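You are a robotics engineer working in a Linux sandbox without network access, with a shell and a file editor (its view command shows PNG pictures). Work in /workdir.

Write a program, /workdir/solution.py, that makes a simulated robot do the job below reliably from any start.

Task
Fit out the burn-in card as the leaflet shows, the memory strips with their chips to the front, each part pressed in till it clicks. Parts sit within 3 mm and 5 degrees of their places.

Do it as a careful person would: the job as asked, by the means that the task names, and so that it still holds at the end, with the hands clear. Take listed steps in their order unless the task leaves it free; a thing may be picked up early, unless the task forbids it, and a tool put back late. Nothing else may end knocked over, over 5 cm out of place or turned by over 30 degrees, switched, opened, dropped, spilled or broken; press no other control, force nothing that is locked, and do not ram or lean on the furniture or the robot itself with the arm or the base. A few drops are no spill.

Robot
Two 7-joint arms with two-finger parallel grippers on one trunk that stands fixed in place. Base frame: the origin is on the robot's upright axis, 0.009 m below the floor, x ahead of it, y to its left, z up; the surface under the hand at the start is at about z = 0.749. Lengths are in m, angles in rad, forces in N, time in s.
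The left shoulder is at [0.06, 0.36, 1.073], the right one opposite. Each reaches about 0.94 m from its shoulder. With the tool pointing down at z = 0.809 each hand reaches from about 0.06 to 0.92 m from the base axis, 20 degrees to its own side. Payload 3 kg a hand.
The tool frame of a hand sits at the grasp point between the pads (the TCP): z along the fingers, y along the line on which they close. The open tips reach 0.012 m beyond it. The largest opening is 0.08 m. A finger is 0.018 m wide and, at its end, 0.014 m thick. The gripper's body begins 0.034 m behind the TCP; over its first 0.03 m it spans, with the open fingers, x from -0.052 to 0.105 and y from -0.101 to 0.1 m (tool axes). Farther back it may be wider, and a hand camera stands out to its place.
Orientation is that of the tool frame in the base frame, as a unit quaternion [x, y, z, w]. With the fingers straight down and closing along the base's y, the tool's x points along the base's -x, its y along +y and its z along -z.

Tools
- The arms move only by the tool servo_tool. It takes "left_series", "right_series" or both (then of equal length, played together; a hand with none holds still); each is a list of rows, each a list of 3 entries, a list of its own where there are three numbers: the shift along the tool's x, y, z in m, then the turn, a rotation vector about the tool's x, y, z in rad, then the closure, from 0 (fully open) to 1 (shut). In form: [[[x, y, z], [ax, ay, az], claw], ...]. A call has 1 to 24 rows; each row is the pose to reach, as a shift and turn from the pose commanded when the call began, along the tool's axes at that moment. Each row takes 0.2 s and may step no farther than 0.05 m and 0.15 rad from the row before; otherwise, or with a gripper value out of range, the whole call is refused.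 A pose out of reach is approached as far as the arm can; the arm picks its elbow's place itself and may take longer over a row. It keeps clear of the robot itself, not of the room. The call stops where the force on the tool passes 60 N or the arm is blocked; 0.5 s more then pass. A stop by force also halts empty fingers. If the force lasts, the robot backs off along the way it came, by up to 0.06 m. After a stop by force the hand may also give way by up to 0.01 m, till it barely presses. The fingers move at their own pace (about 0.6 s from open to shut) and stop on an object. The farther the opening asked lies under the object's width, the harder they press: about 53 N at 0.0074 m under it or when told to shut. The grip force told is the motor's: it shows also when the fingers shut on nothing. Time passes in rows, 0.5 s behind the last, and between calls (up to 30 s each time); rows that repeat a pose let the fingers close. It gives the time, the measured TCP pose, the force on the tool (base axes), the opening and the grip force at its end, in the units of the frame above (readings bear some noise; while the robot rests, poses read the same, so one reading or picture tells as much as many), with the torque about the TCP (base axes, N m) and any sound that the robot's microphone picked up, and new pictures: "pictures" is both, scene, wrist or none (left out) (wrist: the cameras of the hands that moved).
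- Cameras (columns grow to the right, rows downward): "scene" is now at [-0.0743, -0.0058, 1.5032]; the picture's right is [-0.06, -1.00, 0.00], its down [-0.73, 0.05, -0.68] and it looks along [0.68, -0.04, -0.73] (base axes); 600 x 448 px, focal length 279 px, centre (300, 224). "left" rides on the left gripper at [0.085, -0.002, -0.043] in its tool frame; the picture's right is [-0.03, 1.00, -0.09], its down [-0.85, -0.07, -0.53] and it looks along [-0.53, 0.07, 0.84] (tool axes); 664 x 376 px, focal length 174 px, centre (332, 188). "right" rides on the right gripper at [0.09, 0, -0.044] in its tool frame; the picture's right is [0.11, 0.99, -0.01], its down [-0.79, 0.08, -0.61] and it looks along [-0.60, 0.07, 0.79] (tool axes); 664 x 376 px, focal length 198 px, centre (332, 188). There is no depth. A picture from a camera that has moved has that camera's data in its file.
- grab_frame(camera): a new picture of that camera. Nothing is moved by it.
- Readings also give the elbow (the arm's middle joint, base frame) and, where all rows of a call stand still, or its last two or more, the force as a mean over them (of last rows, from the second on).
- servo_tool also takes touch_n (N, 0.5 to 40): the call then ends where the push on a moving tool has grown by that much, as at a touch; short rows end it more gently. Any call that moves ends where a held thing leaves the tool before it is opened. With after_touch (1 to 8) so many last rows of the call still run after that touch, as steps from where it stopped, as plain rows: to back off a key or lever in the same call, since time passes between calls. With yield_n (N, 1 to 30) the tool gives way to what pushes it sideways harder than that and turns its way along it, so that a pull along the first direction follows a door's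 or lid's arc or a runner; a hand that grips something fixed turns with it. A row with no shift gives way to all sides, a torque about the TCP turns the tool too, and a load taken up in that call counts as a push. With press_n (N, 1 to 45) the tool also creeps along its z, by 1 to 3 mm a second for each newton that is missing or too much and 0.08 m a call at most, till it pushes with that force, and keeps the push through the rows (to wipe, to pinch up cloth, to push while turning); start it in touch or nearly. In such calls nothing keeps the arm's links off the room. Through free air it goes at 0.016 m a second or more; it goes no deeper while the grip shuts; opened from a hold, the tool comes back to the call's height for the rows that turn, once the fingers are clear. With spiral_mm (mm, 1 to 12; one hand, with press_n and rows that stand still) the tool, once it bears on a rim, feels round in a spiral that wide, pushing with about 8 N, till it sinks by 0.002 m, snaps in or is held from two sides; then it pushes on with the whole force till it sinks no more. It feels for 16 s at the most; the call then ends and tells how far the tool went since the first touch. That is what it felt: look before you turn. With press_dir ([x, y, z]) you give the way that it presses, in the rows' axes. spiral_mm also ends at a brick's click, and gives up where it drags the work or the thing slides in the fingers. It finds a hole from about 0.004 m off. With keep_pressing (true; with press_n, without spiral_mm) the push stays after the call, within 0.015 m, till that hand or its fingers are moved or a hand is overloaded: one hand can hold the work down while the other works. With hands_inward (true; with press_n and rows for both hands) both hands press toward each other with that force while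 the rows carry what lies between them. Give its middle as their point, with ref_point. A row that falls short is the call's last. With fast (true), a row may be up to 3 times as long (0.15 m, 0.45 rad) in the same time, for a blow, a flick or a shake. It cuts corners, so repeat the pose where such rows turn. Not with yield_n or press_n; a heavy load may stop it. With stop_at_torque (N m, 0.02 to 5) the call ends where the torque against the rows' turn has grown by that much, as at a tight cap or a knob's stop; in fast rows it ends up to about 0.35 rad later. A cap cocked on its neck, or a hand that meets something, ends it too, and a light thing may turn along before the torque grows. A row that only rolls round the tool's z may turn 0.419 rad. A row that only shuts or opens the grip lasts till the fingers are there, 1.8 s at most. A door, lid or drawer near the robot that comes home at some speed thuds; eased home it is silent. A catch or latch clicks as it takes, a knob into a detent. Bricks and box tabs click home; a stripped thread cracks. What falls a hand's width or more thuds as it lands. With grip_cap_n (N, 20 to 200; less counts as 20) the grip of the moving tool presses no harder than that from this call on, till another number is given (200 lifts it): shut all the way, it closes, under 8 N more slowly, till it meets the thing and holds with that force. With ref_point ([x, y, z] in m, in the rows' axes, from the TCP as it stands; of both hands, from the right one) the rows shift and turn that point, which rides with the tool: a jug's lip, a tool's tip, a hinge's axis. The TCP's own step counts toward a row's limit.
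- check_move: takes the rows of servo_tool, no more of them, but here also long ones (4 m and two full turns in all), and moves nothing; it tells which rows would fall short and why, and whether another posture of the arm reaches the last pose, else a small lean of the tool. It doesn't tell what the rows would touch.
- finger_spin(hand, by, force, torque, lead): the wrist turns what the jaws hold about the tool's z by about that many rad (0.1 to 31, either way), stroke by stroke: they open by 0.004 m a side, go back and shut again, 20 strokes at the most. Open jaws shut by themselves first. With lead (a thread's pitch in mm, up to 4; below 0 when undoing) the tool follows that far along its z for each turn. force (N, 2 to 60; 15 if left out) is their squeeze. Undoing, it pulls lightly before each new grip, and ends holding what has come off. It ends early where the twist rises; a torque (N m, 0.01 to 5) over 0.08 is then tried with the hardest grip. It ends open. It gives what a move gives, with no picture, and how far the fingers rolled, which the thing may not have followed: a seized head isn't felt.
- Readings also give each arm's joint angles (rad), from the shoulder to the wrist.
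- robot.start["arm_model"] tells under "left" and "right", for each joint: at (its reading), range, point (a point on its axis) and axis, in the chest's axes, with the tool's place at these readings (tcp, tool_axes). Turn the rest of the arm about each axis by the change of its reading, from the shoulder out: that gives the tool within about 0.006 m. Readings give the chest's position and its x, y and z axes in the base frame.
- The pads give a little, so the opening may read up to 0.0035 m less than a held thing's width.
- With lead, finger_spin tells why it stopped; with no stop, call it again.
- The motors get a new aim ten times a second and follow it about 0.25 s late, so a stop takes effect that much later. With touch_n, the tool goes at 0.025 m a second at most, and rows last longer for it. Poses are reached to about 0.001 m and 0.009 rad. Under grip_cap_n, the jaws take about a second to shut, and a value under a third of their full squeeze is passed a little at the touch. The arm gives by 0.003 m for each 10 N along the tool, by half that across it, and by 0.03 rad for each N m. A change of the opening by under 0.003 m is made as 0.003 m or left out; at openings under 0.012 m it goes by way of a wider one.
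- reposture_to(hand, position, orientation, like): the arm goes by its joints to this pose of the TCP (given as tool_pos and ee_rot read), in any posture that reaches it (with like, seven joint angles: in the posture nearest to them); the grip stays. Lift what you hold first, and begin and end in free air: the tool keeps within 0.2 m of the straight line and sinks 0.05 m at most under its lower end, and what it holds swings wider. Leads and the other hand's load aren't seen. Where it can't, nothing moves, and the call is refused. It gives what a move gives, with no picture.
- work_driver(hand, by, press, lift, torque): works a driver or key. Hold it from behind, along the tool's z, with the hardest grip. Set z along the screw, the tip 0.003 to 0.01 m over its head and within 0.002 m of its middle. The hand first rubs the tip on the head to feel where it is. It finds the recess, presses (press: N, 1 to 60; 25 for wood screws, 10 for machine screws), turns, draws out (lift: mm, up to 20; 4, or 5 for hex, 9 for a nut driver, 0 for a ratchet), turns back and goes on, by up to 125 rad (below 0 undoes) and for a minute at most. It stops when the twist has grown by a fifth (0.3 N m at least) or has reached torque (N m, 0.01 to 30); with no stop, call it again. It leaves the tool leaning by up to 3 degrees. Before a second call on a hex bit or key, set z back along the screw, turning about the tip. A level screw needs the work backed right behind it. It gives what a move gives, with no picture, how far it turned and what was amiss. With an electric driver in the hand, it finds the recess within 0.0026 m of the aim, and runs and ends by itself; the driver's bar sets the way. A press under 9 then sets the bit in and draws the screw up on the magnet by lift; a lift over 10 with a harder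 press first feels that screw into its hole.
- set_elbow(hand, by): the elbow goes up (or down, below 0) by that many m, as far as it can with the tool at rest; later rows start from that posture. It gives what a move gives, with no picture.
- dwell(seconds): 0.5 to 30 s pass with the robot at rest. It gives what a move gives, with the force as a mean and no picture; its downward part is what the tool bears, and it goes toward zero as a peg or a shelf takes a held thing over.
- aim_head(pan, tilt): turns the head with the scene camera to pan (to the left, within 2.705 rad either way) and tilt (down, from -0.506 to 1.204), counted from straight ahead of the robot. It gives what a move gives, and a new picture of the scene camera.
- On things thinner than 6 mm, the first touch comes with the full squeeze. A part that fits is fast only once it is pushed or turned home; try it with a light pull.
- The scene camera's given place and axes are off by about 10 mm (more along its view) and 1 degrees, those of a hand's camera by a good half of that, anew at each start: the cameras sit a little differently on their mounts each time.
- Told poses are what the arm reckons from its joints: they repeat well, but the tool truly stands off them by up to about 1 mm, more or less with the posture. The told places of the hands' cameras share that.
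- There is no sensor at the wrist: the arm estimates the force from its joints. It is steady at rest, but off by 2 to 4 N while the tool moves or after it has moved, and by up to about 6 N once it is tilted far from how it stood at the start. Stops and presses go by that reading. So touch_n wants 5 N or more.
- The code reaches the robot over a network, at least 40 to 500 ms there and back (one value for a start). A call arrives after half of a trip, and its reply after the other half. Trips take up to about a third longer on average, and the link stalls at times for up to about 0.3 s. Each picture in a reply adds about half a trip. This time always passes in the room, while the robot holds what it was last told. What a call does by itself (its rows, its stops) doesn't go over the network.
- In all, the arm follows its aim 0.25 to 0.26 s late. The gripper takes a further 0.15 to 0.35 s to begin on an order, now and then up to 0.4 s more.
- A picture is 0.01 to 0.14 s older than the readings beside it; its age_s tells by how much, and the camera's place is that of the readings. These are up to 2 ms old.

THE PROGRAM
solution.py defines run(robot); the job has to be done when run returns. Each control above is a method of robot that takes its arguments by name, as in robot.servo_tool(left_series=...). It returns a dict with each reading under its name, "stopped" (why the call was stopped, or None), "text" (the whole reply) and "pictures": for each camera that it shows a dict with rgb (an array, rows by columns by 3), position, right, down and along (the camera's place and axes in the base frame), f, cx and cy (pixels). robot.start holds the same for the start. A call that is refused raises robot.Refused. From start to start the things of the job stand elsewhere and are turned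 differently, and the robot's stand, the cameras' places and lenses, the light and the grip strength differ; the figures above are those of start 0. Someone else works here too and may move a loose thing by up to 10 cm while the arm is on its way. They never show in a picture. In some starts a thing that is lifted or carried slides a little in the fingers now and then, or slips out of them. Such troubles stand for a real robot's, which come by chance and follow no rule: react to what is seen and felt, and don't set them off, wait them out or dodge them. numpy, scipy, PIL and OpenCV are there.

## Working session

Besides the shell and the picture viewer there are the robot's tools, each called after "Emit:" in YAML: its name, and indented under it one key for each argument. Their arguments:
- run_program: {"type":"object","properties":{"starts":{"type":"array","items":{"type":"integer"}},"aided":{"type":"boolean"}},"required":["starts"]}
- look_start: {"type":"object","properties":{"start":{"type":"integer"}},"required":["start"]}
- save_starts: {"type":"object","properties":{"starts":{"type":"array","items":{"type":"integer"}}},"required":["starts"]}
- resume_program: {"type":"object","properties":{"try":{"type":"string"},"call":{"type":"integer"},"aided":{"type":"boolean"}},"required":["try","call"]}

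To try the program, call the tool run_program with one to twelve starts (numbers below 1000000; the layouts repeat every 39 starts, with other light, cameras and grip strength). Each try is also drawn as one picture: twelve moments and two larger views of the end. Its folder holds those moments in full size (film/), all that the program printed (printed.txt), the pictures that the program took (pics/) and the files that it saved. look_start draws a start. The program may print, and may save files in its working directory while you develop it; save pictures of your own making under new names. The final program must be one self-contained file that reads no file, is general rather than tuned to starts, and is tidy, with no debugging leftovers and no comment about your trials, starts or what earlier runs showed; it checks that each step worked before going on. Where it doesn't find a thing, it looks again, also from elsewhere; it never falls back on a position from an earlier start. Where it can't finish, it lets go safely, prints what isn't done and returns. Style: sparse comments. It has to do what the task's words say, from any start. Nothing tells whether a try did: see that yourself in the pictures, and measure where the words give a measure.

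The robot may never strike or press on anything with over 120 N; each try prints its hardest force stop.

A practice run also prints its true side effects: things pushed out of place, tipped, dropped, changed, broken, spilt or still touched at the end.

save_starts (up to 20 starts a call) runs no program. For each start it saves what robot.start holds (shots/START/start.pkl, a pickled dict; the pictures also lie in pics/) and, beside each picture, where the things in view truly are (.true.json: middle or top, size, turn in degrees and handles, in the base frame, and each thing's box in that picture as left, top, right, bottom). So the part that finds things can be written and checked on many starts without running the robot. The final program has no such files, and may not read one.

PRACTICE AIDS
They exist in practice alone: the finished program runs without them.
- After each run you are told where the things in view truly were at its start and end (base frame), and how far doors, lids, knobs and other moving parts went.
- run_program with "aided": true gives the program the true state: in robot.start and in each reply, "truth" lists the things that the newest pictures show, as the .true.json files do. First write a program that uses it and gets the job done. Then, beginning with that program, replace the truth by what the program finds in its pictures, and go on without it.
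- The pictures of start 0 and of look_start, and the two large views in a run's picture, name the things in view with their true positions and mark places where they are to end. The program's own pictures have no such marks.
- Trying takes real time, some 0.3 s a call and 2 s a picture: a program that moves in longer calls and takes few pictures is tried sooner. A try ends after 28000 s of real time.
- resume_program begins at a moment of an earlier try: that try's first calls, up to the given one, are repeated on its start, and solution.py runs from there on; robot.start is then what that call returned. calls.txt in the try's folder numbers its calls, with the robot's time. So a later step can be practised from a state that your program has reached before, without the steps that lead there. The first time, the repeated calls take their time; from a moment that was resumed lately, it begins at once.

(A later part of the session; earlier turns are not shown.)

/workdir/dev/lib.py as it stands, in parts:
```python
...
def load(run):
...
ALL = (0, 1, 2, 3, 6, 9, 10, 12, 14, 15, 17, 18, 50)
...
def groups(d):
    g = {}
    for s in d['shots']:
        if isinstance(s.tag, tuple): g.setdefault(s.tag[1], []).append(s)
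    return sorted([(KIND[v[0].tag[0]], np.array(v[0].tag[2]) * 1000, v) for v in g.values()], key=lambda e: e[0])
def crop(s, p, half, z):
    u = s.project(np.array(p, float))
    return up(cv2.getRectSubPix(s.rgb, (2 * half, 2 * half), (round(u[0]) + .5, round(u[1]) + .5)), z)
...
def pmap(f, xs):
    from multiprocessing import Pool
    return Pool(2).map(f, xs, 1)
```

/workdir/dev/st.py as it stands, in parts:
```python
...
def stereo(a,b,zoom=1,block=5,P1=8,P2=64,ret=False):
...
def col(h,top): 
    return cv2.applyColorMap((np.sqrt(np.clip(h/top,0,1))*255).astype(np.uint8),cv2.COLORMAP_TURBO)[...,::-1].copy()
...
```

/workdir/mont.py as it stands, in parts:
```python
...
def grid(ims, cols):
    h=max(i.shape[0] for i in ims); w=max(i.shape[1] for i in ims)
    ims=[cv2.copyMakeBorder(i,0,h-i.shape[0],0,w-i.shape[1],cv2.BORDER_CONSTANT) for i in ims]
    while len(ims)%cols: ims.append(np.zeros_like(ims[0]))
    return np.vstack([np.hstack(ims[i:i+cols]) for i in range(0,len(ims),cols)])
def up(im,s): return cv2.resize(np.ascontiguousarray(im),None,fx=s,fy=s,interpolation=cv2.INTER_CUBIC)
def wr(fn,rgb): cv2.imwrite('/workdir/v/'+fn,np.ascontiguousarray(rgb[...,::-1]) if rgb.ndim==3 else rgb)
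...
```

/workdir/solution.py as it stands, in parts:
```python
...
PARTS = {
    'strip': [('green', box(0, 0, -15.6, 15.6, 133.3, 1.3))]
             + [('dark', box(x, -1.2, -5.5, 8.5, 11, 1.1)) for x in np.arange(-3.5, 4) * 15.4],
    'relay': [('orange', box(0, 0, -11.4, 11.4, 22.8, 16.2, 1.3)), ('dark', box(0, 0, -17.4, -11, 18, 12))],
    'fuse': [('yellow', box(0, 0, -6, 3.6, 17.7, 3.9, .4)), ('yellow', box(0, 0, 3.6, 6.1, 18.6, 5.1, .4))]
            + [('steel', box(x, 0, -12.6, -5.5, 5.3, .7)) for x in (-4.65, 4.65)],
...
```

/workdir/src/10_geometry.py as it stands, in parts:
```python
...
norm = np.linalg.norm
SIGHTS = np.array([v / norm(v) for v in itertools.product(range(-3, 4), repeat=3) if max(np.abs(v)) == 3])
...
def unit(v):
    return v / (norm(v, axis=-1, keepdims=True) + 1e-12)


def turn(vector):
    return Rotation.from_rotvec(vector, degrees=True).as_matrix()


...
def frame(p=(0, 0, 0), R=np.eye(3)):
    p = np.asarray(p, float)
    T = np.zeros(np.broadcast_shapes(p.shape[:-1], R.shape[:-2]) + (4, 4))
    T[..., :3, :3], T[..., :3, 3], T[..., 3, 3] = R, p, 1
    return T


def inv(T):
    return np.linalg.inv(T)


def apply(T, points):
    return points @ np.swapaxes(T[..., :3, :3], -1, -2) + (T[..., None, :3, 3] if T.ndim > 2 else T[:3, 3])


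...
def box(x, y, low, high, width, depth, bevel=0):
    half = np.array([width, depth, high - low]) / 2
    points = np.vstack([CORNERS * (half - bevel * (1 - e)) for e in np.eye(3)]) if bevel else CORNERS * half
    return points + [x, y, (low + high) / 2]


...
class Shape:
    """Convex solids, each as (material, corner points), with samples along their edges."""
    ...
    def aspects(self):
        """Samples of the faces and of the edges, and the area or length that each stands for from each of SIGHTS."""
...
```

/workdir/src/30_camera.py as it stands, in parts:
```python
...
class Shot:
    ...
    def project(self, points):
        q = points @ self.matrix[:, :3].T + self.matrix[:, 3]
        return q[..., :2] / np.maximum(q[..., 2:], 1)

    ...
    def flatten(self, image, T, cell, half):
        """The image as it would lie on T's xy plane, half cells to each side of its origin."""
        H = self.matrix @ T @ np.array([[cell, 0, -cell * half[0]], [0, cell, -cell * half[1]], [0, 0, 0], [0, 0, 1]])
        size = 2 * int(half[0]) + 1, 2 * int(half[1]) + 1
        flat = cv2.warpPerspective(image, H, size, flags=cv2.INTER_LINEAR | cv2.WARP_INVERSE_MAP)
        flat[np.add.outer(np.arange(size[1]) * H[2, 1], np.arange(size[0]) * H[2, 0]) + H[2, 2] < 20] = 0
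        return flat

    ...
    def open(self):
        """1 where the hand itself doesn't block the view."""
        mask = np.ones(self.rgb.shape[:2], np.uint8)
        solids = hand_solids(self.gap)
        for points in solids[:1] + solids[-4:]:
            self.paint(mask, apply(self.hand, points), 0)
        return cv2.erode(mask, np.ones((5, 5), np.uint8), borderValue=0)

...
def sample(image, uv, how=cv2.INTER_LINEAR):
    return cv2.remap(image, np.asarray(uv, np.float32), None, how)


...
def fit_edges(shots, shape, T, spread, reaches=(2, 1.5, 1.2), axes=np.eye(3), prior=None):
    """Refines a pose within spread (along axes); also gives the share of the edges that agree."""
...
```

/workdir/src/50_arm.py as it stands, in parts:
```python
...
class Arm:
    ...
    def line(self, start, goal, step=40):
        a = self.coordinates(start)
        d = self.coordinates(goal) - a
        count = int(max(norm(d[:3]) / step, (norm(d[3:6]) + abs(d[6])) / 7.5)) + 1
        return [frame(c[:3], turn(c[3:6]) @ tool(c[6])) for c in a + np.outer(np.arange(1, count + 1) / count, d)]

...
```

```bash
cd /workdir && cat dev/lib.py dev/collect.py dev/st.py dev/ps.py mont.py; ls runs; df -h . | tail -1
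```

```text
import sys, glob, pickle, time, os
os.environ['OMP_NUM_THREADS'] = os.environ['OPENBLAS_NUM_THREADS'] = '1'
sys.path.insert(0, '/workdir')
from mont import grid, up, wr
for _f in sorted(glob.glob('/workdir/src/*.py')): exec(compile(open(_f).read(), _f, 'exec'))
np.set_printoptions(suppress=True, precision=2, linewidth=200)
def load(run):
    if isinstance(run, int): run = [r for r in sorted(glob.glob(f'/workdir/runs/*_start{run}')) if os.path.exists(r + '/data.pkl')][-1]
    d = pickle.load(open(run + '/data.pkl', 'rb'))
    files = sorted((f for f in glob.glob(run + '/pics/*.png') if not os.path.basename(f).startswith('000_')), key=lambda f: int(os.path.basename(f).split('_')[0]))
    cams = {k: Camera() for k in ('left', 'right')}
    for k in cams: cams[k].error = d['err'][k]
    if os.path.exists(run + '/cal.pkl'):
        d['cal'] = pickle.load(open(run + '/cal.pkl', 'rb'))
        for k in cams: cams[k].error, cams[k].gain = d['cal'][k][2:]
        d['card'], d['scale'] = d['cal']['right'][0], (d['cal']['right'][1] + d['cal']['left'][1]) / 2
    d['table'] = d['card'][2, 3] - BOARD * d['scale']
    shots = []
    for f, l in zip(files, d['log']):
        s = Shot(dict(l['pic'], rgb=cv2.imread(f)[..., ::-1].copy()), cams[l['arm']], l['hand'], l['gap'])
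        s.tag, s.arm, s.truth, s.q = l['tag'], l['arm'], l.get('truth'), l.get('q')
        shots.append(s)
    d['shots'], d['cams'], d['run'] = shots, cams, run
    return d
def overlay(shot, shape, T, s=4, pad=8, gamma=.7, colour=(255, 0, 255), more=()):
    u = shot.project(apply(T, shape.corners))
    a = np.maximum(u.min(0).astype(int) - pad, 0); b = u.max(0).astype(int) + pad
    crop = shot.rgb[a[1]:b[1], a[0]:b[0]]
    if not crop.size: return np.zeros((8, 8, 3), np.uint8)
    im = up((255 * (crop / 255.) ** gamma).astype(np.uint8), s)
    for sh, TT, col in [(shape, T, colour)] + list(more):
        if col is None: continue
        k = sh.visible_edges(apply(inv(TT), shot.eye))
        for q in (shot.project(apply(TT, sh.edge[k])) - a + .5) * s - .5: cv2.circle(im, (int(q[0] * 8), int(q[1] * 8)), 7, col, -1, cv2.LINE_AA, 3)
    return im
ALL = (0, 1, 2, 3, 6, 9, 10, 12, 14, 15, 17, 18, 50)
KIND = {'flash carrier': 'flash', 'heat sink': 'sink', 'orange relay': 'relay', 'blade fuse': 'fuse', 'bias link': 'link', 'memory strip': 'strip', 'memory strip holder': 'holder'}
def groups(d):
    g = {}
    for s in d['shots']:
        if isinstance(s.tag, tuple): g.setdefault(s.tag[1], []).append(s)
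    return sorted([(KIND[v[0].tag[0]], np.array(v[0].tag[2]) * 1000, v) for v in g.values()], key=lambda e: e[0])
def crop(s, p, half, z):
    u = s.project(np.array(p, float))
    return up(cv2.getRectSubPix(s.rgb, (2 * half, 2 * half), (round(u[0]) + .5, round(u[1]) + .5)), z)
cv2.setNumThreads(1)
def pmap(f, xs):
    from multiprocessing import Pool
    return Pool(2).map(f, xs, 1)


import pickle, time
class Job:
    def __init__(s, robot):
        s.robot, s.reply = robot, robot.start
        s.left, s.right = Arm(s, 'left', 1), Arm(s, 'right', -1)
    def note(s, r):
        s.reply = r
        return r

def run(robot):
    job = Job(robot); L, R = job.left, job.right
    log = []; things = []
    def shoot(arm, tag):
        r = robot.grab_frame(camera=arm.name); p = r['pictures'][arm.name]
        for t in r['truth']:
            if not any(o['name'] == t['name'] and norm(np.subtract(o['centre'], t['centre'])) < .004 for o in things): things.append(t)
        log.append(dict(tag=tag, arm=arm.name, pic={k: v for k, v in p.items() if k != 'rgb'}, hand=arm.pose, gap=arm.gap, truth=r['truth'], q=arm.read('joint angles')))
        return Shot(p, arm.camera, arm.pose, arm.gap)
    def pair(arm, tag, base):
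        s = shoot(arm, tag)
        go(arm, arm.aim @ frame(Y * base), False)
        return s, shoot(arm, tag)
    def go(arm, T, check=True):
        path = arm.line(arm.aim, T)
        if check:
            if arm.strain(T) > 1: return False
            r = robot.check_move(**arm.rows(path[::-1][::int(np.ceil(len(path) / 24))][::-1]))
            if 'short by' in r['text']:
                return False
        arm.play(path + [T] * 2)
        return True
    go(R, R.home, False)
    for arm in (L, R):
        for y in ((60, 250, 440) if arm is L else (440, 250, 60)):
            go(arm, frame([480 + (440 - y) / 6, y * arm.side, 1070], tool(180, 8)), False)
            first = pair(arm, 'high', 60)[0]
        if arm is L: go(L, L.home, False)
    card, scale, like = spot_card(first, 755)
    scale = .97
    try:
      for arm in (R, L):
        mid = heading(card[:3, 3] - arm.shoulder) + 180 - 45 * arm.side
        shots = []
        for tw, tilts, D in ((-45, (-25, -15), 215), (-45, (5, -5, -15), 330), (-45, (20, 10, 0, -10), 150), (-130, (25, 15, 5, -5), 195), (-130, (-15,), 215), (40, (-22,), 215), (40, (22, 10, 0), 150), (130, (35,), 300), (130, (35,), 160), (130, (5, 15), 195)):
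            for t in tilts:
                if go(arm, viewpoint(card[:3, 3], mid - arm.side * tw, t, D)):
                    shots.append(shoot(arm, 'cal')); break
        card, scale, share = calibrate(shots, card, scale, False)
        table = card[2, 3] - BOARD * scale
        spots = [(60, 150), (230, 150), (400, 130), (400, -30), (200, 0), (60, -200), (230, -200), (400, -200)] if arm is R else [(-100, 150), (-280, 80), (-280, -60), (-120, -200)]
        for x, y in spots:
            p = apply(card, np.array([x, y, -BOARD])); h = heading(p - arm.shoulder)
            for az, t in ([(h + 20 * arm.side, 30)] if y > -100 else []) + [(h + 180, 25), (h + 180, 10), (h + 180, 0)]:
                if go(arm, viewpoint(p, az, t, 245)): pair(arm, 'survey', 40); break
        names = ('flash carrier', 'heat sink', 'orange relay', 'blade fuse', 'bias link', 'memory strip holder')
        for n, th in enumerate(list(things)):
            p = np.array(th['centre']) * 1000
            if th['name'] not in names or (p[1] > 60 or 'holder' in th['name']) != (arm is L): continue
            h = heading(p - arm.shoulder); D = 170 if 'holder' in th['name'] else 155
            cands = [viewpoint(p, h + az, t, D) @ frame(-Y * 14) for az in range(0, 360, 20) for t in (-15, 0, 15, 30, 45)]
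            cands = [T for T in cands if arm.strain(T) < .6 and apply(T, np.vstack(hand_solids(80)))[:, 2].min() > table + 72]
            done = []
            while cands and len(done) < 4:
                sight = lambda T: T[:3, :3] @ [-.56, 0, .83]
                k = int(np.argmax([min([norm(sight(T) - d) for d in done] + [.9]) - abs(arm.posture(T)[2]) / 900 - norm(arm.coordinates(T)[3:6]) / 90 for T in cands]))
                T = cands.pop(k)
                if go(arm, T): pair(arm, (th['name'], n, th['centre']), 28); done.append(sight(T))
            go(arm, shifted(arm.aim, 40 * Z), False)
        go(arm, shifted(arm.aim, 60 * Z), False)
        go(arm, arm.home, False)
      cv2.imwrite('leaflet.png', robot.grab_frame(camera='scene')['pictures']['scene']['rgb'][..., ::-1])
    finally:
        pickle.dump(dict(log=log, card=card, scale=scale, err={a.name: a.camera.error for a in (L, R)}, things=things), open('data.pkl', 'wb'))
from lib import *
def stereo(a,b,zoom=1,block=5,P1=8,P2=64,ret=False):
    if (b.eye-a.eye)@a.pose[:3,0]<0: a,b=b,a
    right=unit(b.eye-a.eye); down=unit(np.cross(a.pose[:3,2],right))
    R=np.array([right,down,np.cross(right,down)]).T
    h,w=a.open.shape; n=80
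    rays=R@inv(np.diag([zoom,zoom,1])@np.array([[a.f,0,w/2+n],[0,a.f,h/2],[0,0,1]]))
    size=(int((w+n)*zoom),int(h*zoom))
    warp=lambda s,im,how,border=cv2.BORDER_CONSTANT: cv2.warpPerspective(im,s.matrix[:,:3]@rays,size,flags=how|cv2.WARP_INVERSE_MAP,borderMode=border)
    A,B=[warp(s,cv2.GaussianBlur((np.sqrt(s.rgb/255)*255).astype(np.uint8),(0,0),.6),cv2.INTER_CUBIC,cv2.BORDER_REPLICATE) for s in (a,b)]
    oa,ob=[warp(s,s.open,cv2.INTER_NEAREST) for s in (a,b)]
    m=cv2.StereoSGBM_create(0,int(n*zoom),block,P1*3*block**2,P2*3*block**2,1,31,10,40,2,cv2.STEREO_SGBM_MODE_HH)
    D=m.compute(A,B).astype(np.float32)/16
    v,u=np.indices(D.shape,np.float32)
    uv=np.dstack([u-D,v])
    ga,gb=[cv2.Sobel(i,cv2.CV_32F,1,0) for i in (A,B)]; gb=sample(gb,uv)
    mean=lambda x: cv2.blur(x.sum(2),(5,5))
    ncc=mean(ga*gb)/np.sqrt((mean(ga*ga)+150)*(mean(gb*gb)+150))
    ok=(D>4)&(oa>0)&(sample(ob,uv,cv2.INTER_NEAREST)>0)
    P=a.eye+np.dstack([u,v,1+0*u])@rays.T*(a.f*zoom*norm(b.eye-a.eye)/np.maximum(D,1))[...,None]
    if ret: return A,P,ok,ncc
    return P[ok&(ncc>.6)]
def col(h,top): 
    return cv2.applyColorMap((np.sqrt(np.clip(h/top,0,1))*255).astype(np.uint8),cv2.COLORMAP_TURBO)[...,::-1].copy()
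if __name__=='__main__':
    ims=[]
    d=load(17); table=d['card'][2,3]-BOARD*d['scale']
    S=[s for s in d['shots'] if s.tag!='cal']
    ks=[2]+[k for k in range(0,len(S),2) if S[k].tag=='survey'][1:2]+[k for k in range(0,len(S),2) if S[k].tag[0]=='flash carrier'][:1]+[k for k in range(0,len(S),2) if S[k].tag[0]=='memory strip holder'][:1]
    for k in ks:
        t=time.time(); A,P,ok,ncc=stereo(S[k],S[k+1],ret=True); print(time.time()-t)
        c=col(P[...,2]-table,120)
        ims+=[A[:,80:],(c*ok[...,None])[:,80:],(c*(ok&(ncc>.6))[...,None])[:,80:]]
    wr('a.png',grid(ims,3))
from lib import *
def one(st):
    d=load(st); out=[]
    known=[(m,apply(d['card'],p*d['scale'])) for m,p in card_solids()]
    shapes={k:Shape(v,d['scale'],1.2) for k,v in PARTS.items()}
    rnd=np.random.default_rng(st)
    for kind,p,S in groups(d):
        if kind=='holder': continue
        sh=shapes[kind]; sh.aspects
        t0=time.time(); p0=p+rnd.normal(0,2.5,3)
        ev=Evidence(S[::2],sh,p0,known)
        seeds=frame(p0,np.array([turn(Z*y)@F for F in FACES_UP for y in range(0,360,15)]))
        P=search_poses(ev,seeds,d['table'],4); t1=time.time()
        F=[fit_edges(S,sh,T,[2,2,2,8,8,8]) for T in P[:4]]
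        R=ev.rate(np.array([f[0] for f in F]),.5); sc=np.array([1,EDGE])@R; k=sc.argmax(); T=F[k][0]
        other=[sc[j] for j in range(len(F)) if F[j][0][:3,2]@T[:3,2]<.9 or abs(F[j][0][:3,0]@T[:3,0])<.9]
        c=apply(T,(sh.corners.min(0)+sh.corners.max(0))/2)
        tr=d['things'][S[0].tag[1]]
        out.append((kind,st,f"{st:2d} {kind:5s} d {(c-p).round(1)} tilt {np.degrees(np.arccos(T[2,2])):.1f}/{tr['tilt']} roll {np.degrees(np.arcsin(T[2,0])):.1f} yaw {(heading(T[:3,0])-tr['yaw']+90)%180-90:.1f} share {F[k][1]:.2f} rate {R[:,k].round()} k{k} 2nd {max(other+[0])/sc[k]:.2f} t {t1-t0:.1f} {time.time()-t1:.1f}",T,S[0].tag[1]))
    return out
if __name__=='__main__':
    res=sum(pmap(one,ALL),[]); res.sort(key=lambda r:r[:2]); pickle.dump(res,open('fits.pkl','wb'))
    for r in res: print(r[2])
import cv2, numpy as np, pickle, sys, glob
def last_run(k=-1): return sorted(glob.glob('/workdir/runs/*'))[k]
def grid(ims, cols):
    h=max(i.shape[0] for i in ims); w=max(i.shape[1] for i in ims)
    ims=[cv2.copyMakeBorder(i,0,h-i.shape[0],0,w-i.shape[1],cv2.BORDER_CONSTANT) for i in ims]
    while len(ims)%cols: ims.append(np.zeros_like(ims[0]))
    return np.vstack([np.hstack(ims[i:i+cols]) for i in range(0,len(ims),cols)])
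def up(im,s): return cv2.resize(np.ascontiguousarray(im),None,fx=s,fy=s,interpolation=cv2.INTER_CUBIC)
def wr(fn,rgb): cv2.imwrite('/workdir/v/'+fn,np.ascontiguousarray(rgb[...,::-1]) if rgb.ndim==3 else rgb)
def pics(run): return [r['pictures'][c] for n,c,r in pickle.load(open(run+'/log.pkl','rb'))]
002_start0
003_start0
004_start0
005_start0
006_start0
007_start0
008_start0
009_start11
009_start39
010_start0
011_start0
012_start10
012_start17
012_start18
013_start0
013_start1
013_start12
013_start14
013_start15
013_start2
013_start3
013_start50
013_start6
013_start9
/dev/vda        252G  2.4G   79G   3% /
```

View /workdir/start0/pics/000_scene.png

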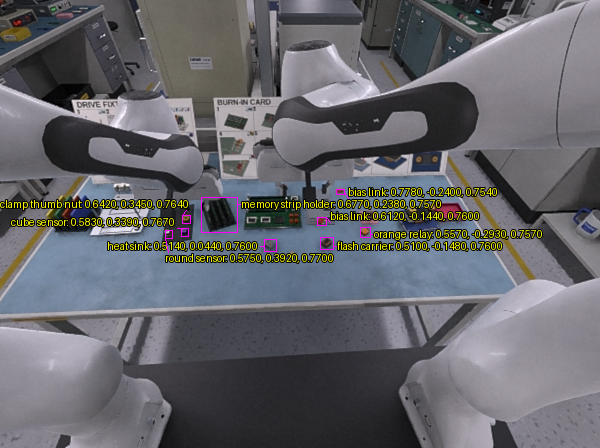

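```bash
cd /workdir/dev && cat > t.py <<'E'
from lib import *
d=load(17)
S=[s for s in d['shots'] if s.tag in('high','survey')][::2]
print(len(S),[ (s.arm[0],s.tag[0]) for s in S])
wr('a.png',grid([s.rgb for s in S[3:12]],3))
for t in d['things']: print(t['name'],(np.array(t['centre'])*1000).round(),(np.array(t['size'])*1000).round(),t.get('yaw'),t.get('tilt'))
E
python3 t.py; cat ../base.py; cat ../pr.sh
```

```text
18 [('l', 'h'), ('l', 'h'), ('l', 'h'), ('r', 'h'), ('r', 'h'), ('r', 'h'), ('r', 's'), ('r', 's'), ('r', 's'), ('r', 's'), ('r', 's'), ('r', 's'), ('r', 's'), ('r', 's'), ('l', 's'), ('l', 's'), ('l', 's'), ('l', 's')]
memory strip [636. 249. 760.] [130.   3.  30.] -16.0 2
memory strip [629. 226. 760.] [130.   3.  30.] -16.0 2
memory strip [623. 204. 760.] [130.   3.  30.] -16.0 2
memory strip [616. 181. 760.] [130.   3.  30.] -16.0 2
flash carrier [ 778. -151.  752.] [33. 27. 21.] -110.0 47
flash carrier [ 709. -137.  755.] [33. 27. 21.] -35.0 0
heat sink [ 799. -210.  750.] [27. 27. 21.] 152.0 0
orange relay [528. 123. 747.] [22. 16. 28.] -147.0 90
blade fuse [ 602. -285.  741.] [19.  5. 19.] -174.0 87
blade fuse [508. -61. 741.] [19.  5. 19.] -72.0 87
bias link [ 734. -289.  743.] [28.  9. 27.] 149.0 90
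bias link [526.  45. 743.] [28.  9. 27.] -151.0 90
socket thumb nut [ 553. -471.  803.] [24. 24. 19.] -47.0 0
pressure plate [ 579. -499.  791.] [102.  47.  17.] -47.0 0
socket thumb nut [ 606. -527.  803.] [24. 24. 19.] -47.0 0
guide frame [ 579. -499.  776.] [102.  47.  12.] -47.0 0
scorched contact block [ 632. -361.  753.] [37. 37. 16.] -109.0 0
fixture plate [639. 544. 792.] [171. 129. 107.] -71.0 0
import numpy as np, cv2, pickle, time
from scipy.spatial.transform import Rotation as Rot
np.set_printoptions(suppress=True, precision=2, linewidth=200)
def rx(a): return Rot.from_euler('x', a, degrees=True).as_matrix()
def ry(a): return Rot.from_euler('y', a, degrees=True).as_matrix()
def rz(a): return Rot.from_euler('z', a, degrees=True).as_matrix()
def tool(az, t=0): return rz(az) @ ry(-t) @ np.diag([1., -1, -1])
def view(target, az, t, D):
    R = tool(az, t)
    return np.array(target) - R @ (np.array([87, 0, -43]) + D * np.array([-.56, 0, .83])), R
Z = np.array([0, 0, 1.])
STD = ('_tool_pos', '_ee_rot', '_ft_', '_opening', '_grasp_force', 'joint', '_elbow', 'chest', 'head', 'time_s','stops so','mean force')
class Bot:
    def __init__(s, robot):
        s.r = robot; s.last = robot.start; s.log = []
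        s.gap = {h: min(80, s.last[h + '_opening'] * 1000) if s.last[h + '_grasp_force'] < 5 else 0 for h in ('left', 'right')}
        s.cmd = {h: s.pose(h) for h in s.gap}
    def pose(s, h):
        return np.array(s.last[h + '_tool_pos']) * 1000, Rot.from_quat(s.last[h + '_ee_rot']).as_matrix()
    def go(s, h, p=None, R=None, gap=None, step=45, turn=.14, hold=0, say=None, **kw):
        p = s.cmd[h][0] if p is None else np.array(p, float); R = s.cmd[h][1] if R is None else R
        if gap is not None: s.gap[h] = gap
        while True:
            p0, R0 = s.cmd[h]
            d = R0.T @ (p - p0); w = Rot.from_matrix(R0.T @ R).as_rotvec()
            n = max(1, int(np.ceil(max(np.linalg.norm(d) / step, np.linalg.norm(w) / turn))))
            rows = [[(d * min(k, n) / n / 1000).tolist(), (w * min(k, n) / n).tolist(), 1 - s.gap[h] / 80] for k in range(1, min(n + hold, 24) + 1)]
            s.last = s.r.servo_tool(**{h + '_series': rows}, **kw)
            s.cmd[h] = (p0 + R0 @ rows[-1][0] * 1000, R0 @ Rot.from_rotvec(rows[-1][1]).as_matrix())
            if s.last['stopped'] or 'press_n' in kw: s.cmd[h] = s.pose(h)
            if np.linalg.norm(s.pose(h)[0]-s.cmd[h][0])>3 and np.linalg.norm(s.last[h+'_ft_force'])<5: print('resync',s.pose(h)[0]-s.cmd[h][0]); s.cmd[h] = s.pose(h)
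            if n <= 24 or s.last['stopped']: break
        p1, R1 = s.pose(h)
        extra = [l for l in s.last['text'].split('\n') if not any(k in l.split(':')[0] for k in STD)]
        if say or extra: print(say, h, s.last['time_s'], 'at', p1, 'err', (p1 - p).round(1), np.degrees(Rot.from_matrix(R1 @ R.T).as_rotvec()).round(1), 'F', s.last[h+'_ft_force'], 'op', s.last[h+'_opening'], s.last[h+'_grasp_force'], extra)
        return s.last
    def snap(s, cam, name=''):
        r = s.r.grab_frame(camera=cam); r['state'] = s.last
        s.log.append((name, cam, r))
        return r
    def tell(s, r, name):
        print('   TRUE', [(t['centre'], t['yaw'], t['tilt'], t['foot_top_z']) for t in r['truth'] if t['name'] == name or t['name'] == 'burn-in card'])
    def save(s, fn='log.pkl'):
        pickle.dump(s.log, open(fn, 'wb'))
CY = -90.85
def card(x, y, z): return np.array([673.39, 32.86, 763.1]) + rz(CY) @ np.array([x, y, z]) * .992
def push(b, h, depth, k=.22, step=1.5, say='push'):
    p = b.pose(h)[0]; r = np.r_[p[:2] - [60, 360 if h == 'left' else -360], 0]; r /= np.linalg.norm(r)
    b.go(h, p - depth * (Z + k * r), step=step, hold=2, say=say + str(depth))
R=${1:-$(ls -d /workdir/runs/* | tail -1)}
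sed -E "s/the force on the tool changed by as much as was asked; the commanded pose now lies on the row.s line, as far along as the tool got/T/; s/'stops so far[^']*',? ?//; s/'(left|right)_mean force[^']*',? ?//g; s/\(the readings are from after the stop\); the commanded pose is now the measured one//; s/the force on the tool passed its//; s/  +/ /g" $R/printed.txtTraceback (most recent call last):
  File "/workdir/dev/t.py", line 6, in <module>
    for t in d['things']: print(t['name'],(np.array(t['centre'])*1000).round(),(np.array(t['size'])*1000).round(),t.get('yaw'),t.get('tilt'))
                                                                                         ~^^^^^^^^
KeyError: 'size'
```

View /workdir/v/a.png

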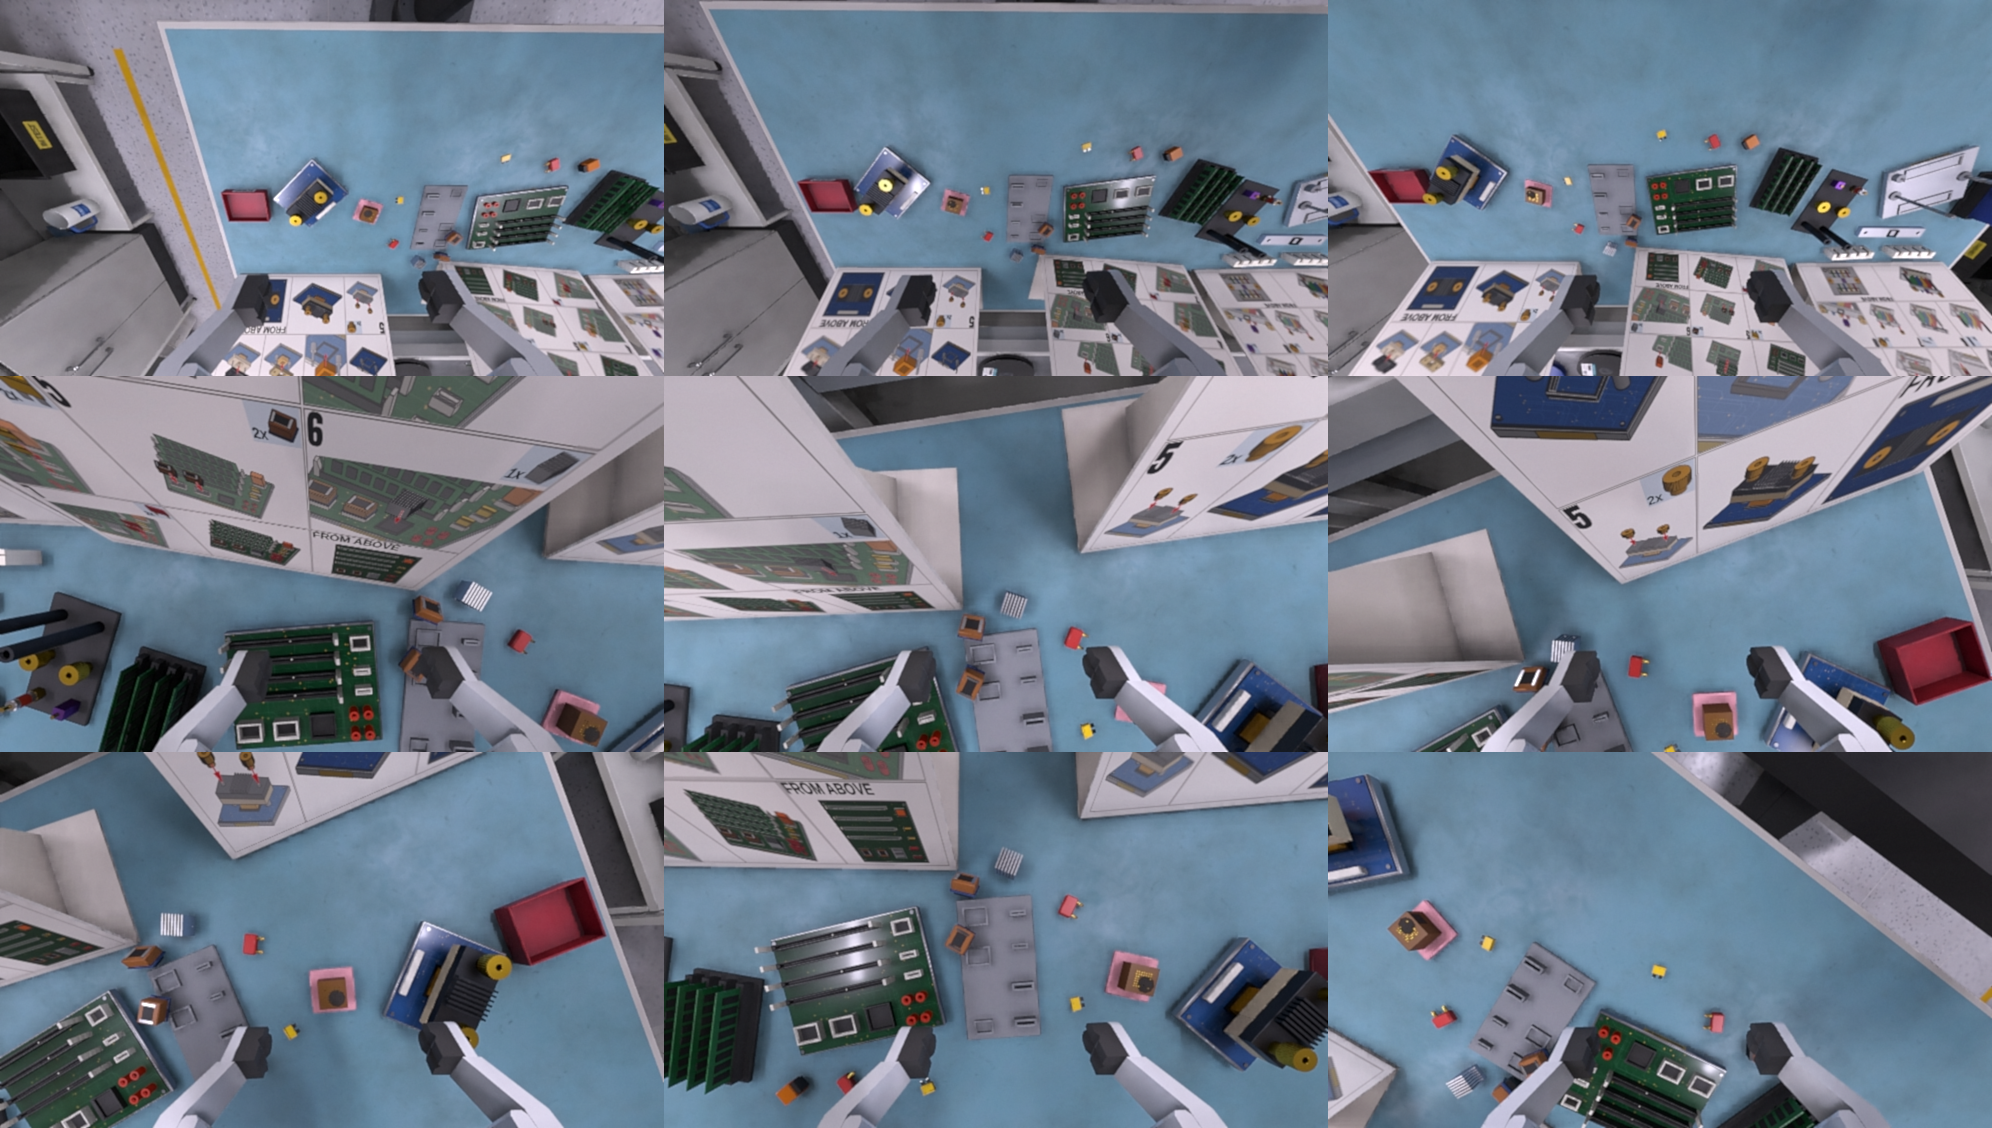

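```bash
cd /workdir/dev && cat > t.py <<'E'
from lib import *
fits=pickle.load(open('fits.pkl','rb'))
def one(st):
    d=load(st); out=[]
    for kind,s,txt,T,n in fits:
        if s!=st or float(txt.split('share ')[1][:4])<.4: continue
        sh=SH[kind]
        faces,mats,areas=sh.aspects[:3]
        for m,name in enumerate(sh.materials):
            c=[]
            for shot in d['shots']:
                if isinstance(shot.tag,tuple) and shot.tag[1]==n:
                    sight=(apply(inv(T),shot.eye)@SIGHTS.T).argmax()
                    k=(mats==m)&(areas[sight]>areas[sight].mean())
                    if k.any(): c+=list(sample(shot.rgb,shot.project(apply(T,faces[k]*d['scale']))[None])[0]*shot.camera.gain)
            if len(c)>5: out.append((kind,name,st,np.array(c)))
    return out
SH={k:Shape(v) for k,v in PARTS.items()}
for s in SH.values(): s.aspects
res=sum(pmap(one,ALL),[])
for key in sorted({r[:2] for r in res}):
    med=np.array([np.median(np.vstack([r[3] for r in res if r[:2]==key and r[2]==st]),0) for st in ALL if any(r[:2]==key and r[2]==st for r in res)])
    L=np.log(med+14)
    print(key,COLOURS[key[1]],np.median(med,0).round(),'r-g',np.percentile(L[:,0]-L[:,1],[0,50,100]),'g-b',np.percentile(L[:,1]-L[:,2],[0,50,100]))
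    if key[1] in('red','yellow'): print(med.round().astype(int).tolist())
E
python3 t.py
cat > hm.py <<'E'
from lib import *
from st import stereo,col
ims=[]
for st in (17,10):
    d=load(st); S=[s for s in d['shots'] if s.tag in('high','survey')]
    cell=3; n=(260,400); Hs=[]
    for a,b in zip(S[::2],S[1::2]):
        P=stereo(a,b); P=P[norm(P-a.eye,axis=1)<9*norm(a.eye-b.eye)]
        ij=((P[:,:2]-[270,-600])/cell).astype(int); ok=(ij>=0).all(1)&(ij<n).all(1)
        H=np.zeros(n,np.float32); np.maximum.at(H,tuple(ij[ok].T),P[ok,2]-d['table']); Hs.append(H)
    Hs=np.array(Hs)
    second=np.sort([cv2.dilate(H,np.ones((3,3))) for H in Hs],0)[-2]
    for H in (Hs.max(0),np.minimum(second,Hs.max(0))): ims.append(up(col(H,300)[::-1,::-1],2))
wr('a.png',grid(ims,2))
E
python3 hm.py
```

```text
('flash', 'brown') (175, 100, 52) [105.  74.  60.] r-g [0.19 0.25 0.33] g-b [0.09 0.19 0.29]
('flash', 'dark') (52, 52, 54) [72. 63. 59.] r-g [0.03 0.09 0.2 ] g-b [-0.01  0.05  0.12]
('flash', 'navy') (30, 55, 120) [48. 54. 81.] r-g [-0.28 -0.12 -0.03] g-b [-0.34 -0.28 -0.24]
('flash', 'steel') (150, 150, 150) [115.  93.  93.] r-g [0.11 0.16 0.23] g-b [-0.05  0.01  0.1 ]
('fuse', 'steel') (150, 150, 150) [ 89.  93. 101.] r-g [-0.11 -0.03  0.  ] g-b [-0.08 -0.04  0.15]
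('fuse', 'yellow') (220, 178, 35) [212. 184.  59.] r-g [0.06 0.15 0.23] g-b [0.66 0.98 1.5 ]
[[194, 163, 69], [212, 184, 56], [196, 159, 59], [232, 184, 75], [155, 137, 39], [199, 187, 77], [221, 198, 33], [234, 188, 91], [203, 160, 51], [255, 200, 94], [242, 207, 69], [168, 150, 41], [252, 218, 48]]
('link', 'brass') (210, 170, 65) [133. 112.  83.] r-g [0.09 0.13 0.23] g-b [0.14 0.26 0.38]
('link', 'red') (210, 48, 45) [177.  54.  59.] r-g [0.89 1.02 1.17] g-b [-0.3  -0.03  0.27]
[[152, 45, 49], [160, 49, 47], [147, 44, 65], [171, 57, 40], [154, 46, 59], [188, 57, 41], [189, 63, 83], [177, 54, 59], [185, 62, 61], [194, 63, 78], [191, 70, 72], [168, 42, 43], [178, 54, 44]]
('relay', 'dark') (52, 52, 54) [50. 49. 46.] r-g [-0.04  0.05  0.17] g-b [-0.1   0.02  0.19]
('relay', 'orange') (220, 115, 42) [173. 101.  48.] r-g [0.45 0.5  0.69] g-b [0.36 0.58 0.89]
('sink', 'alloy') (150, 150, 150) [ 90. 102. 116.] r-g [-0.15 -0.11 -0.04] g-b [-0.16 -0.12 -0.09]
```

View /workdir/v/a.png

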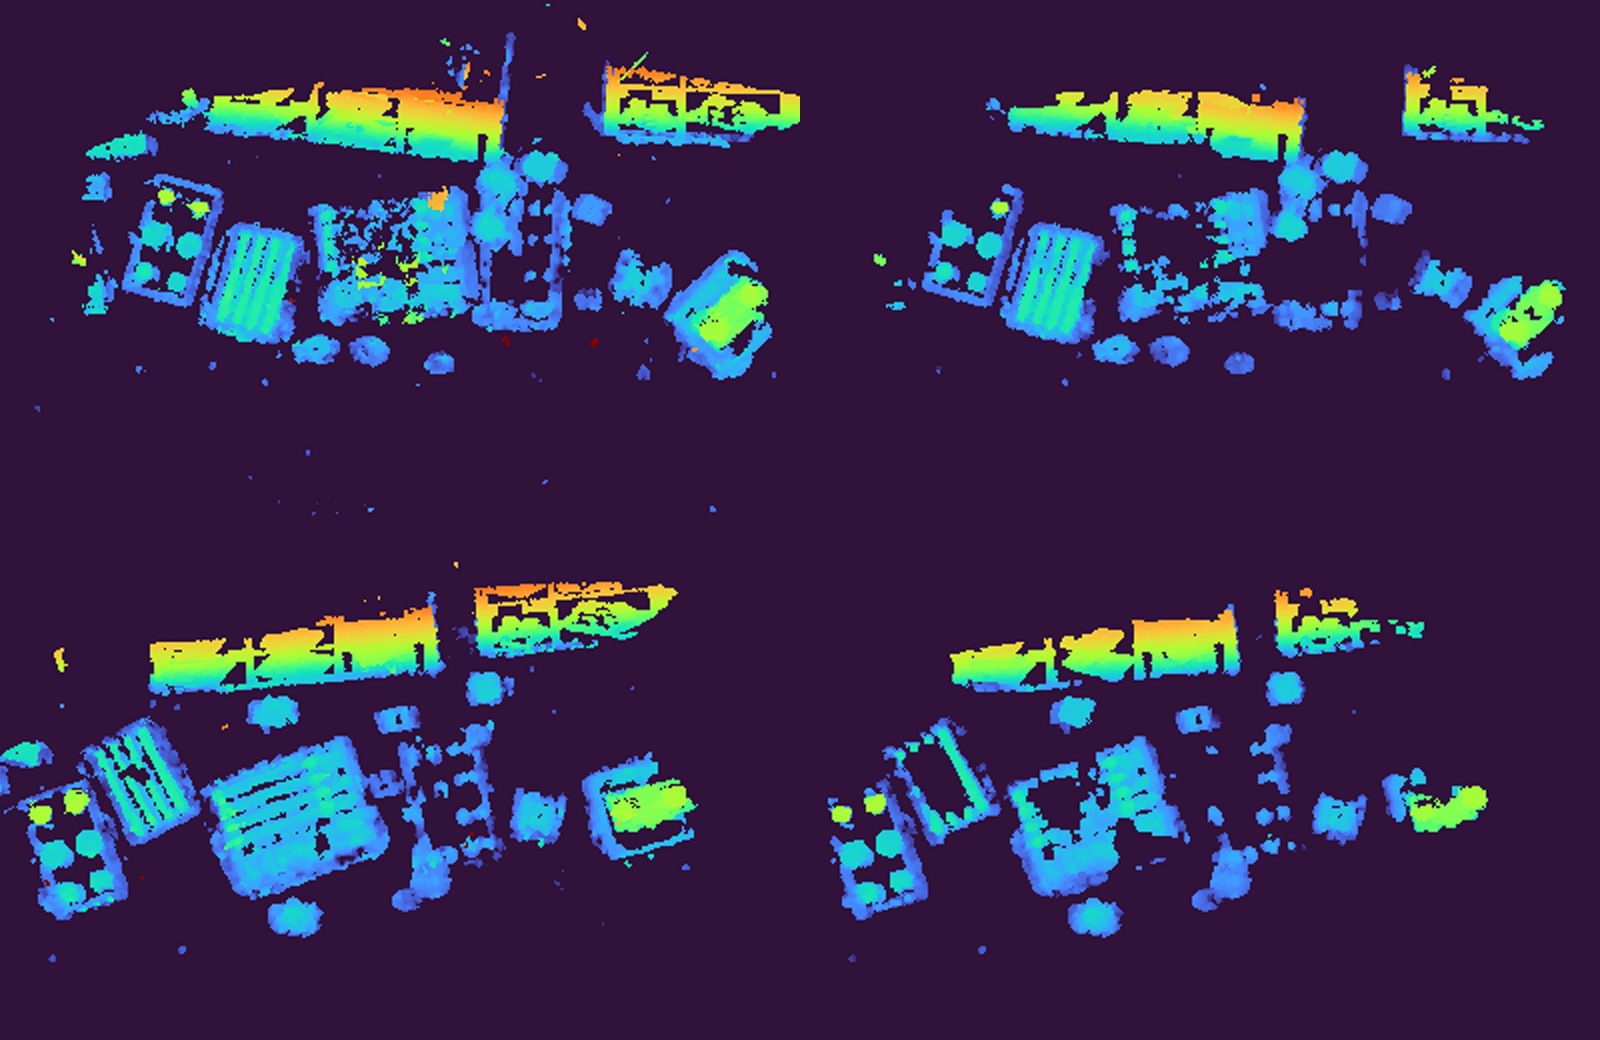

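```bash
cd /workdir/dev && cat > t.py <<'E'
from lib import *
ims=[]
for st in (9,3,14):
    d=load(st)
    for kind,p,S in groups(d):
        if kind!='holder': continue
        for s in S[::2]:
            c=crop(s,p,100,2)*s.camera.gain
            ims.append((255*np.clip(c/255,0,1)**.6).astype(np.uint8))
wr('a.png',grid(ims,4))
E
python3 t.py
```

```text
(no output)
```

View /workdir/v/a.png

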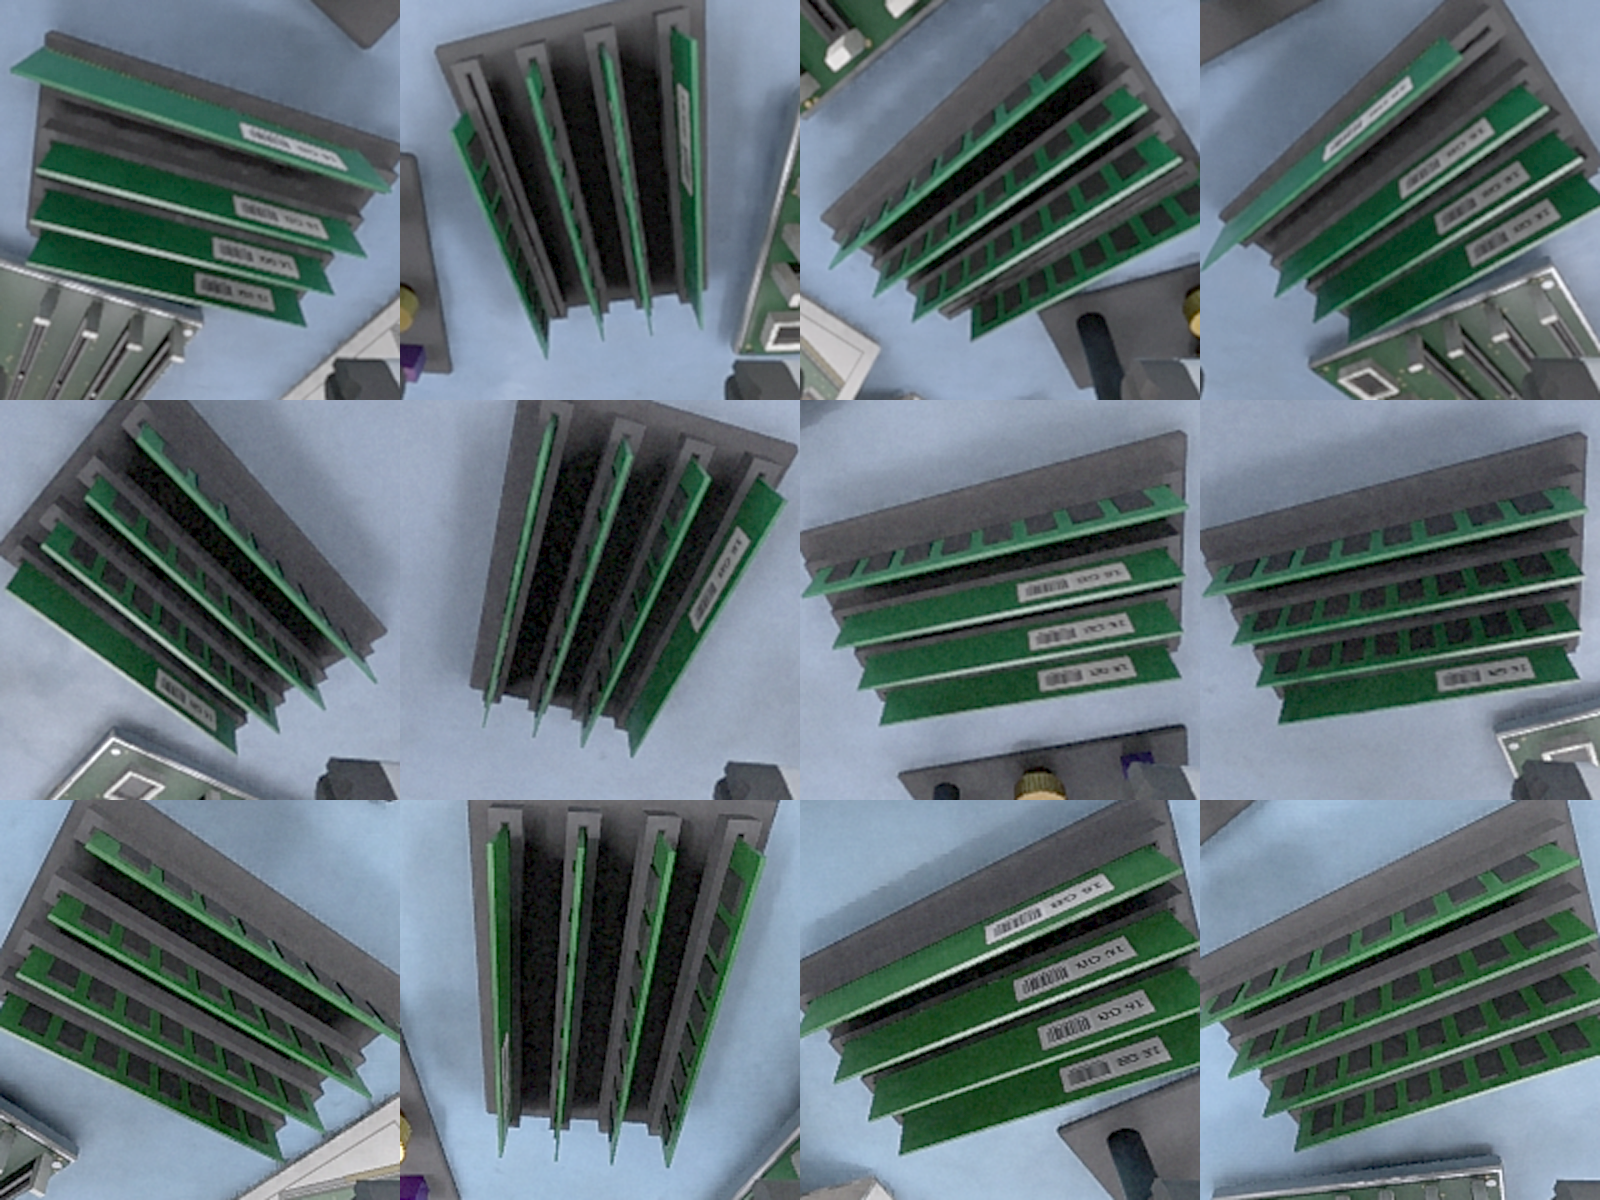

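```bash
cd /workdir/dev && cat > t.py <<'E'
from lib import *
acc={1:[],-1:[]}
bare=lambda s:Shape([('green', box(0, 0, -15.6, 15.6, 133.3, 1.3))],s)
for st in ALL:
    d=load(st); S=[v for k,p,v in groups(d) if k=='holder']
    if not S: continue
    S=S[0]
    P=[frame(np.array(t['centre'])*1000,turn(Z*t['yaw'])) for t in d['things'] if t['name']=='memory strip']
    sh=bare(d['scale'])
    for i,T in enumerate(P):
        T,share=fit_edges(S,sh,T,[1,1,1,2,.3,.5])
        for s in S:
            e=apply(inv(T),s.eye); side=int(np.sign(e[1]))
            if abs(unit(e)[1])<.5 or any(apply(inv(T),Q[:3,3])[1]*side>10 for Q in P): continue
            F=T@frame([0,side*.65,0],turn(X*-90))
            acc[side].append(s.flatten(s.rgb*s.camera.gain,F,.125*d['scale'],(600,160)))
print(len(acc[1]),len(acc[-1]))
ims=[(255*np.clip(np.median(acc[k],0)/255,0,1)**.6).astype(np.uint8) for k in (-1,1)]
for im in ims:
    for x in range(-70,71,10): cv2.line(im,(600+8*x,0),(600+8*x,12),(255,0,0)); cv2.putText(im,str(x),(590+8*x,26),0,.4,(255,0,0))
    for z in range(-15,16,5): cv2.line(im,(0,160-8*z),(12,160-8*z),(255,0,0)); cv2.putText(im,str(z),(14,164-8*z),0,.4,(255,0,0))
wr('a.png',grid(ims,1))
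print([np.median(acc[k],0)[y,x].round() for k,y,x in((1,110,700),(-1,110,660),(1,80,300),(1,80,900))])
E
python3 t.py
```

```text
0 0
numpy/_core/fromnumeric.py:3860: RuntimeWarning: Mean of empty slice.
  return _methods._mean(a, axis=axis, dtype=dtype,
numpy/_core/_methods.py:144: RuntimeWarning: invalid value encountered in scalar divide
  ret = ret.dtype.type(ret / rcount)
/workdir/dev/t.py:18: RuntimeWarning: invalid value encountered in cast
  ims=[(255*np.clip(np.median(acc[k],0)/255,0,1)**.6).astype(np.uint8) for k in (-1,1)]
Traceback (most recent call last):
  File "/workdir/dev/t.py", line 20, in <module>
    for x in range(-70,71,10): cv2.line(im,(600+8*x,0),(600+8*x,12),(255,0,0)); cv2.putText(im,str(x),(590+8*x,26),0,.4,(255,0,0))
                               ~~~~~~~~^^^^^^^^^^^^^^^^^^^^^^^^^^^^^^^^^^^^^^^
cv2.error: OpenCV(4.12.0) :-1: error: (-5:Bad argument) in function 'line'
> Overload resolution failed:
>  - img is not a numpy array, neither a scalar
>  - Expected Ptr<cv::UMat> for argument 'img'
```

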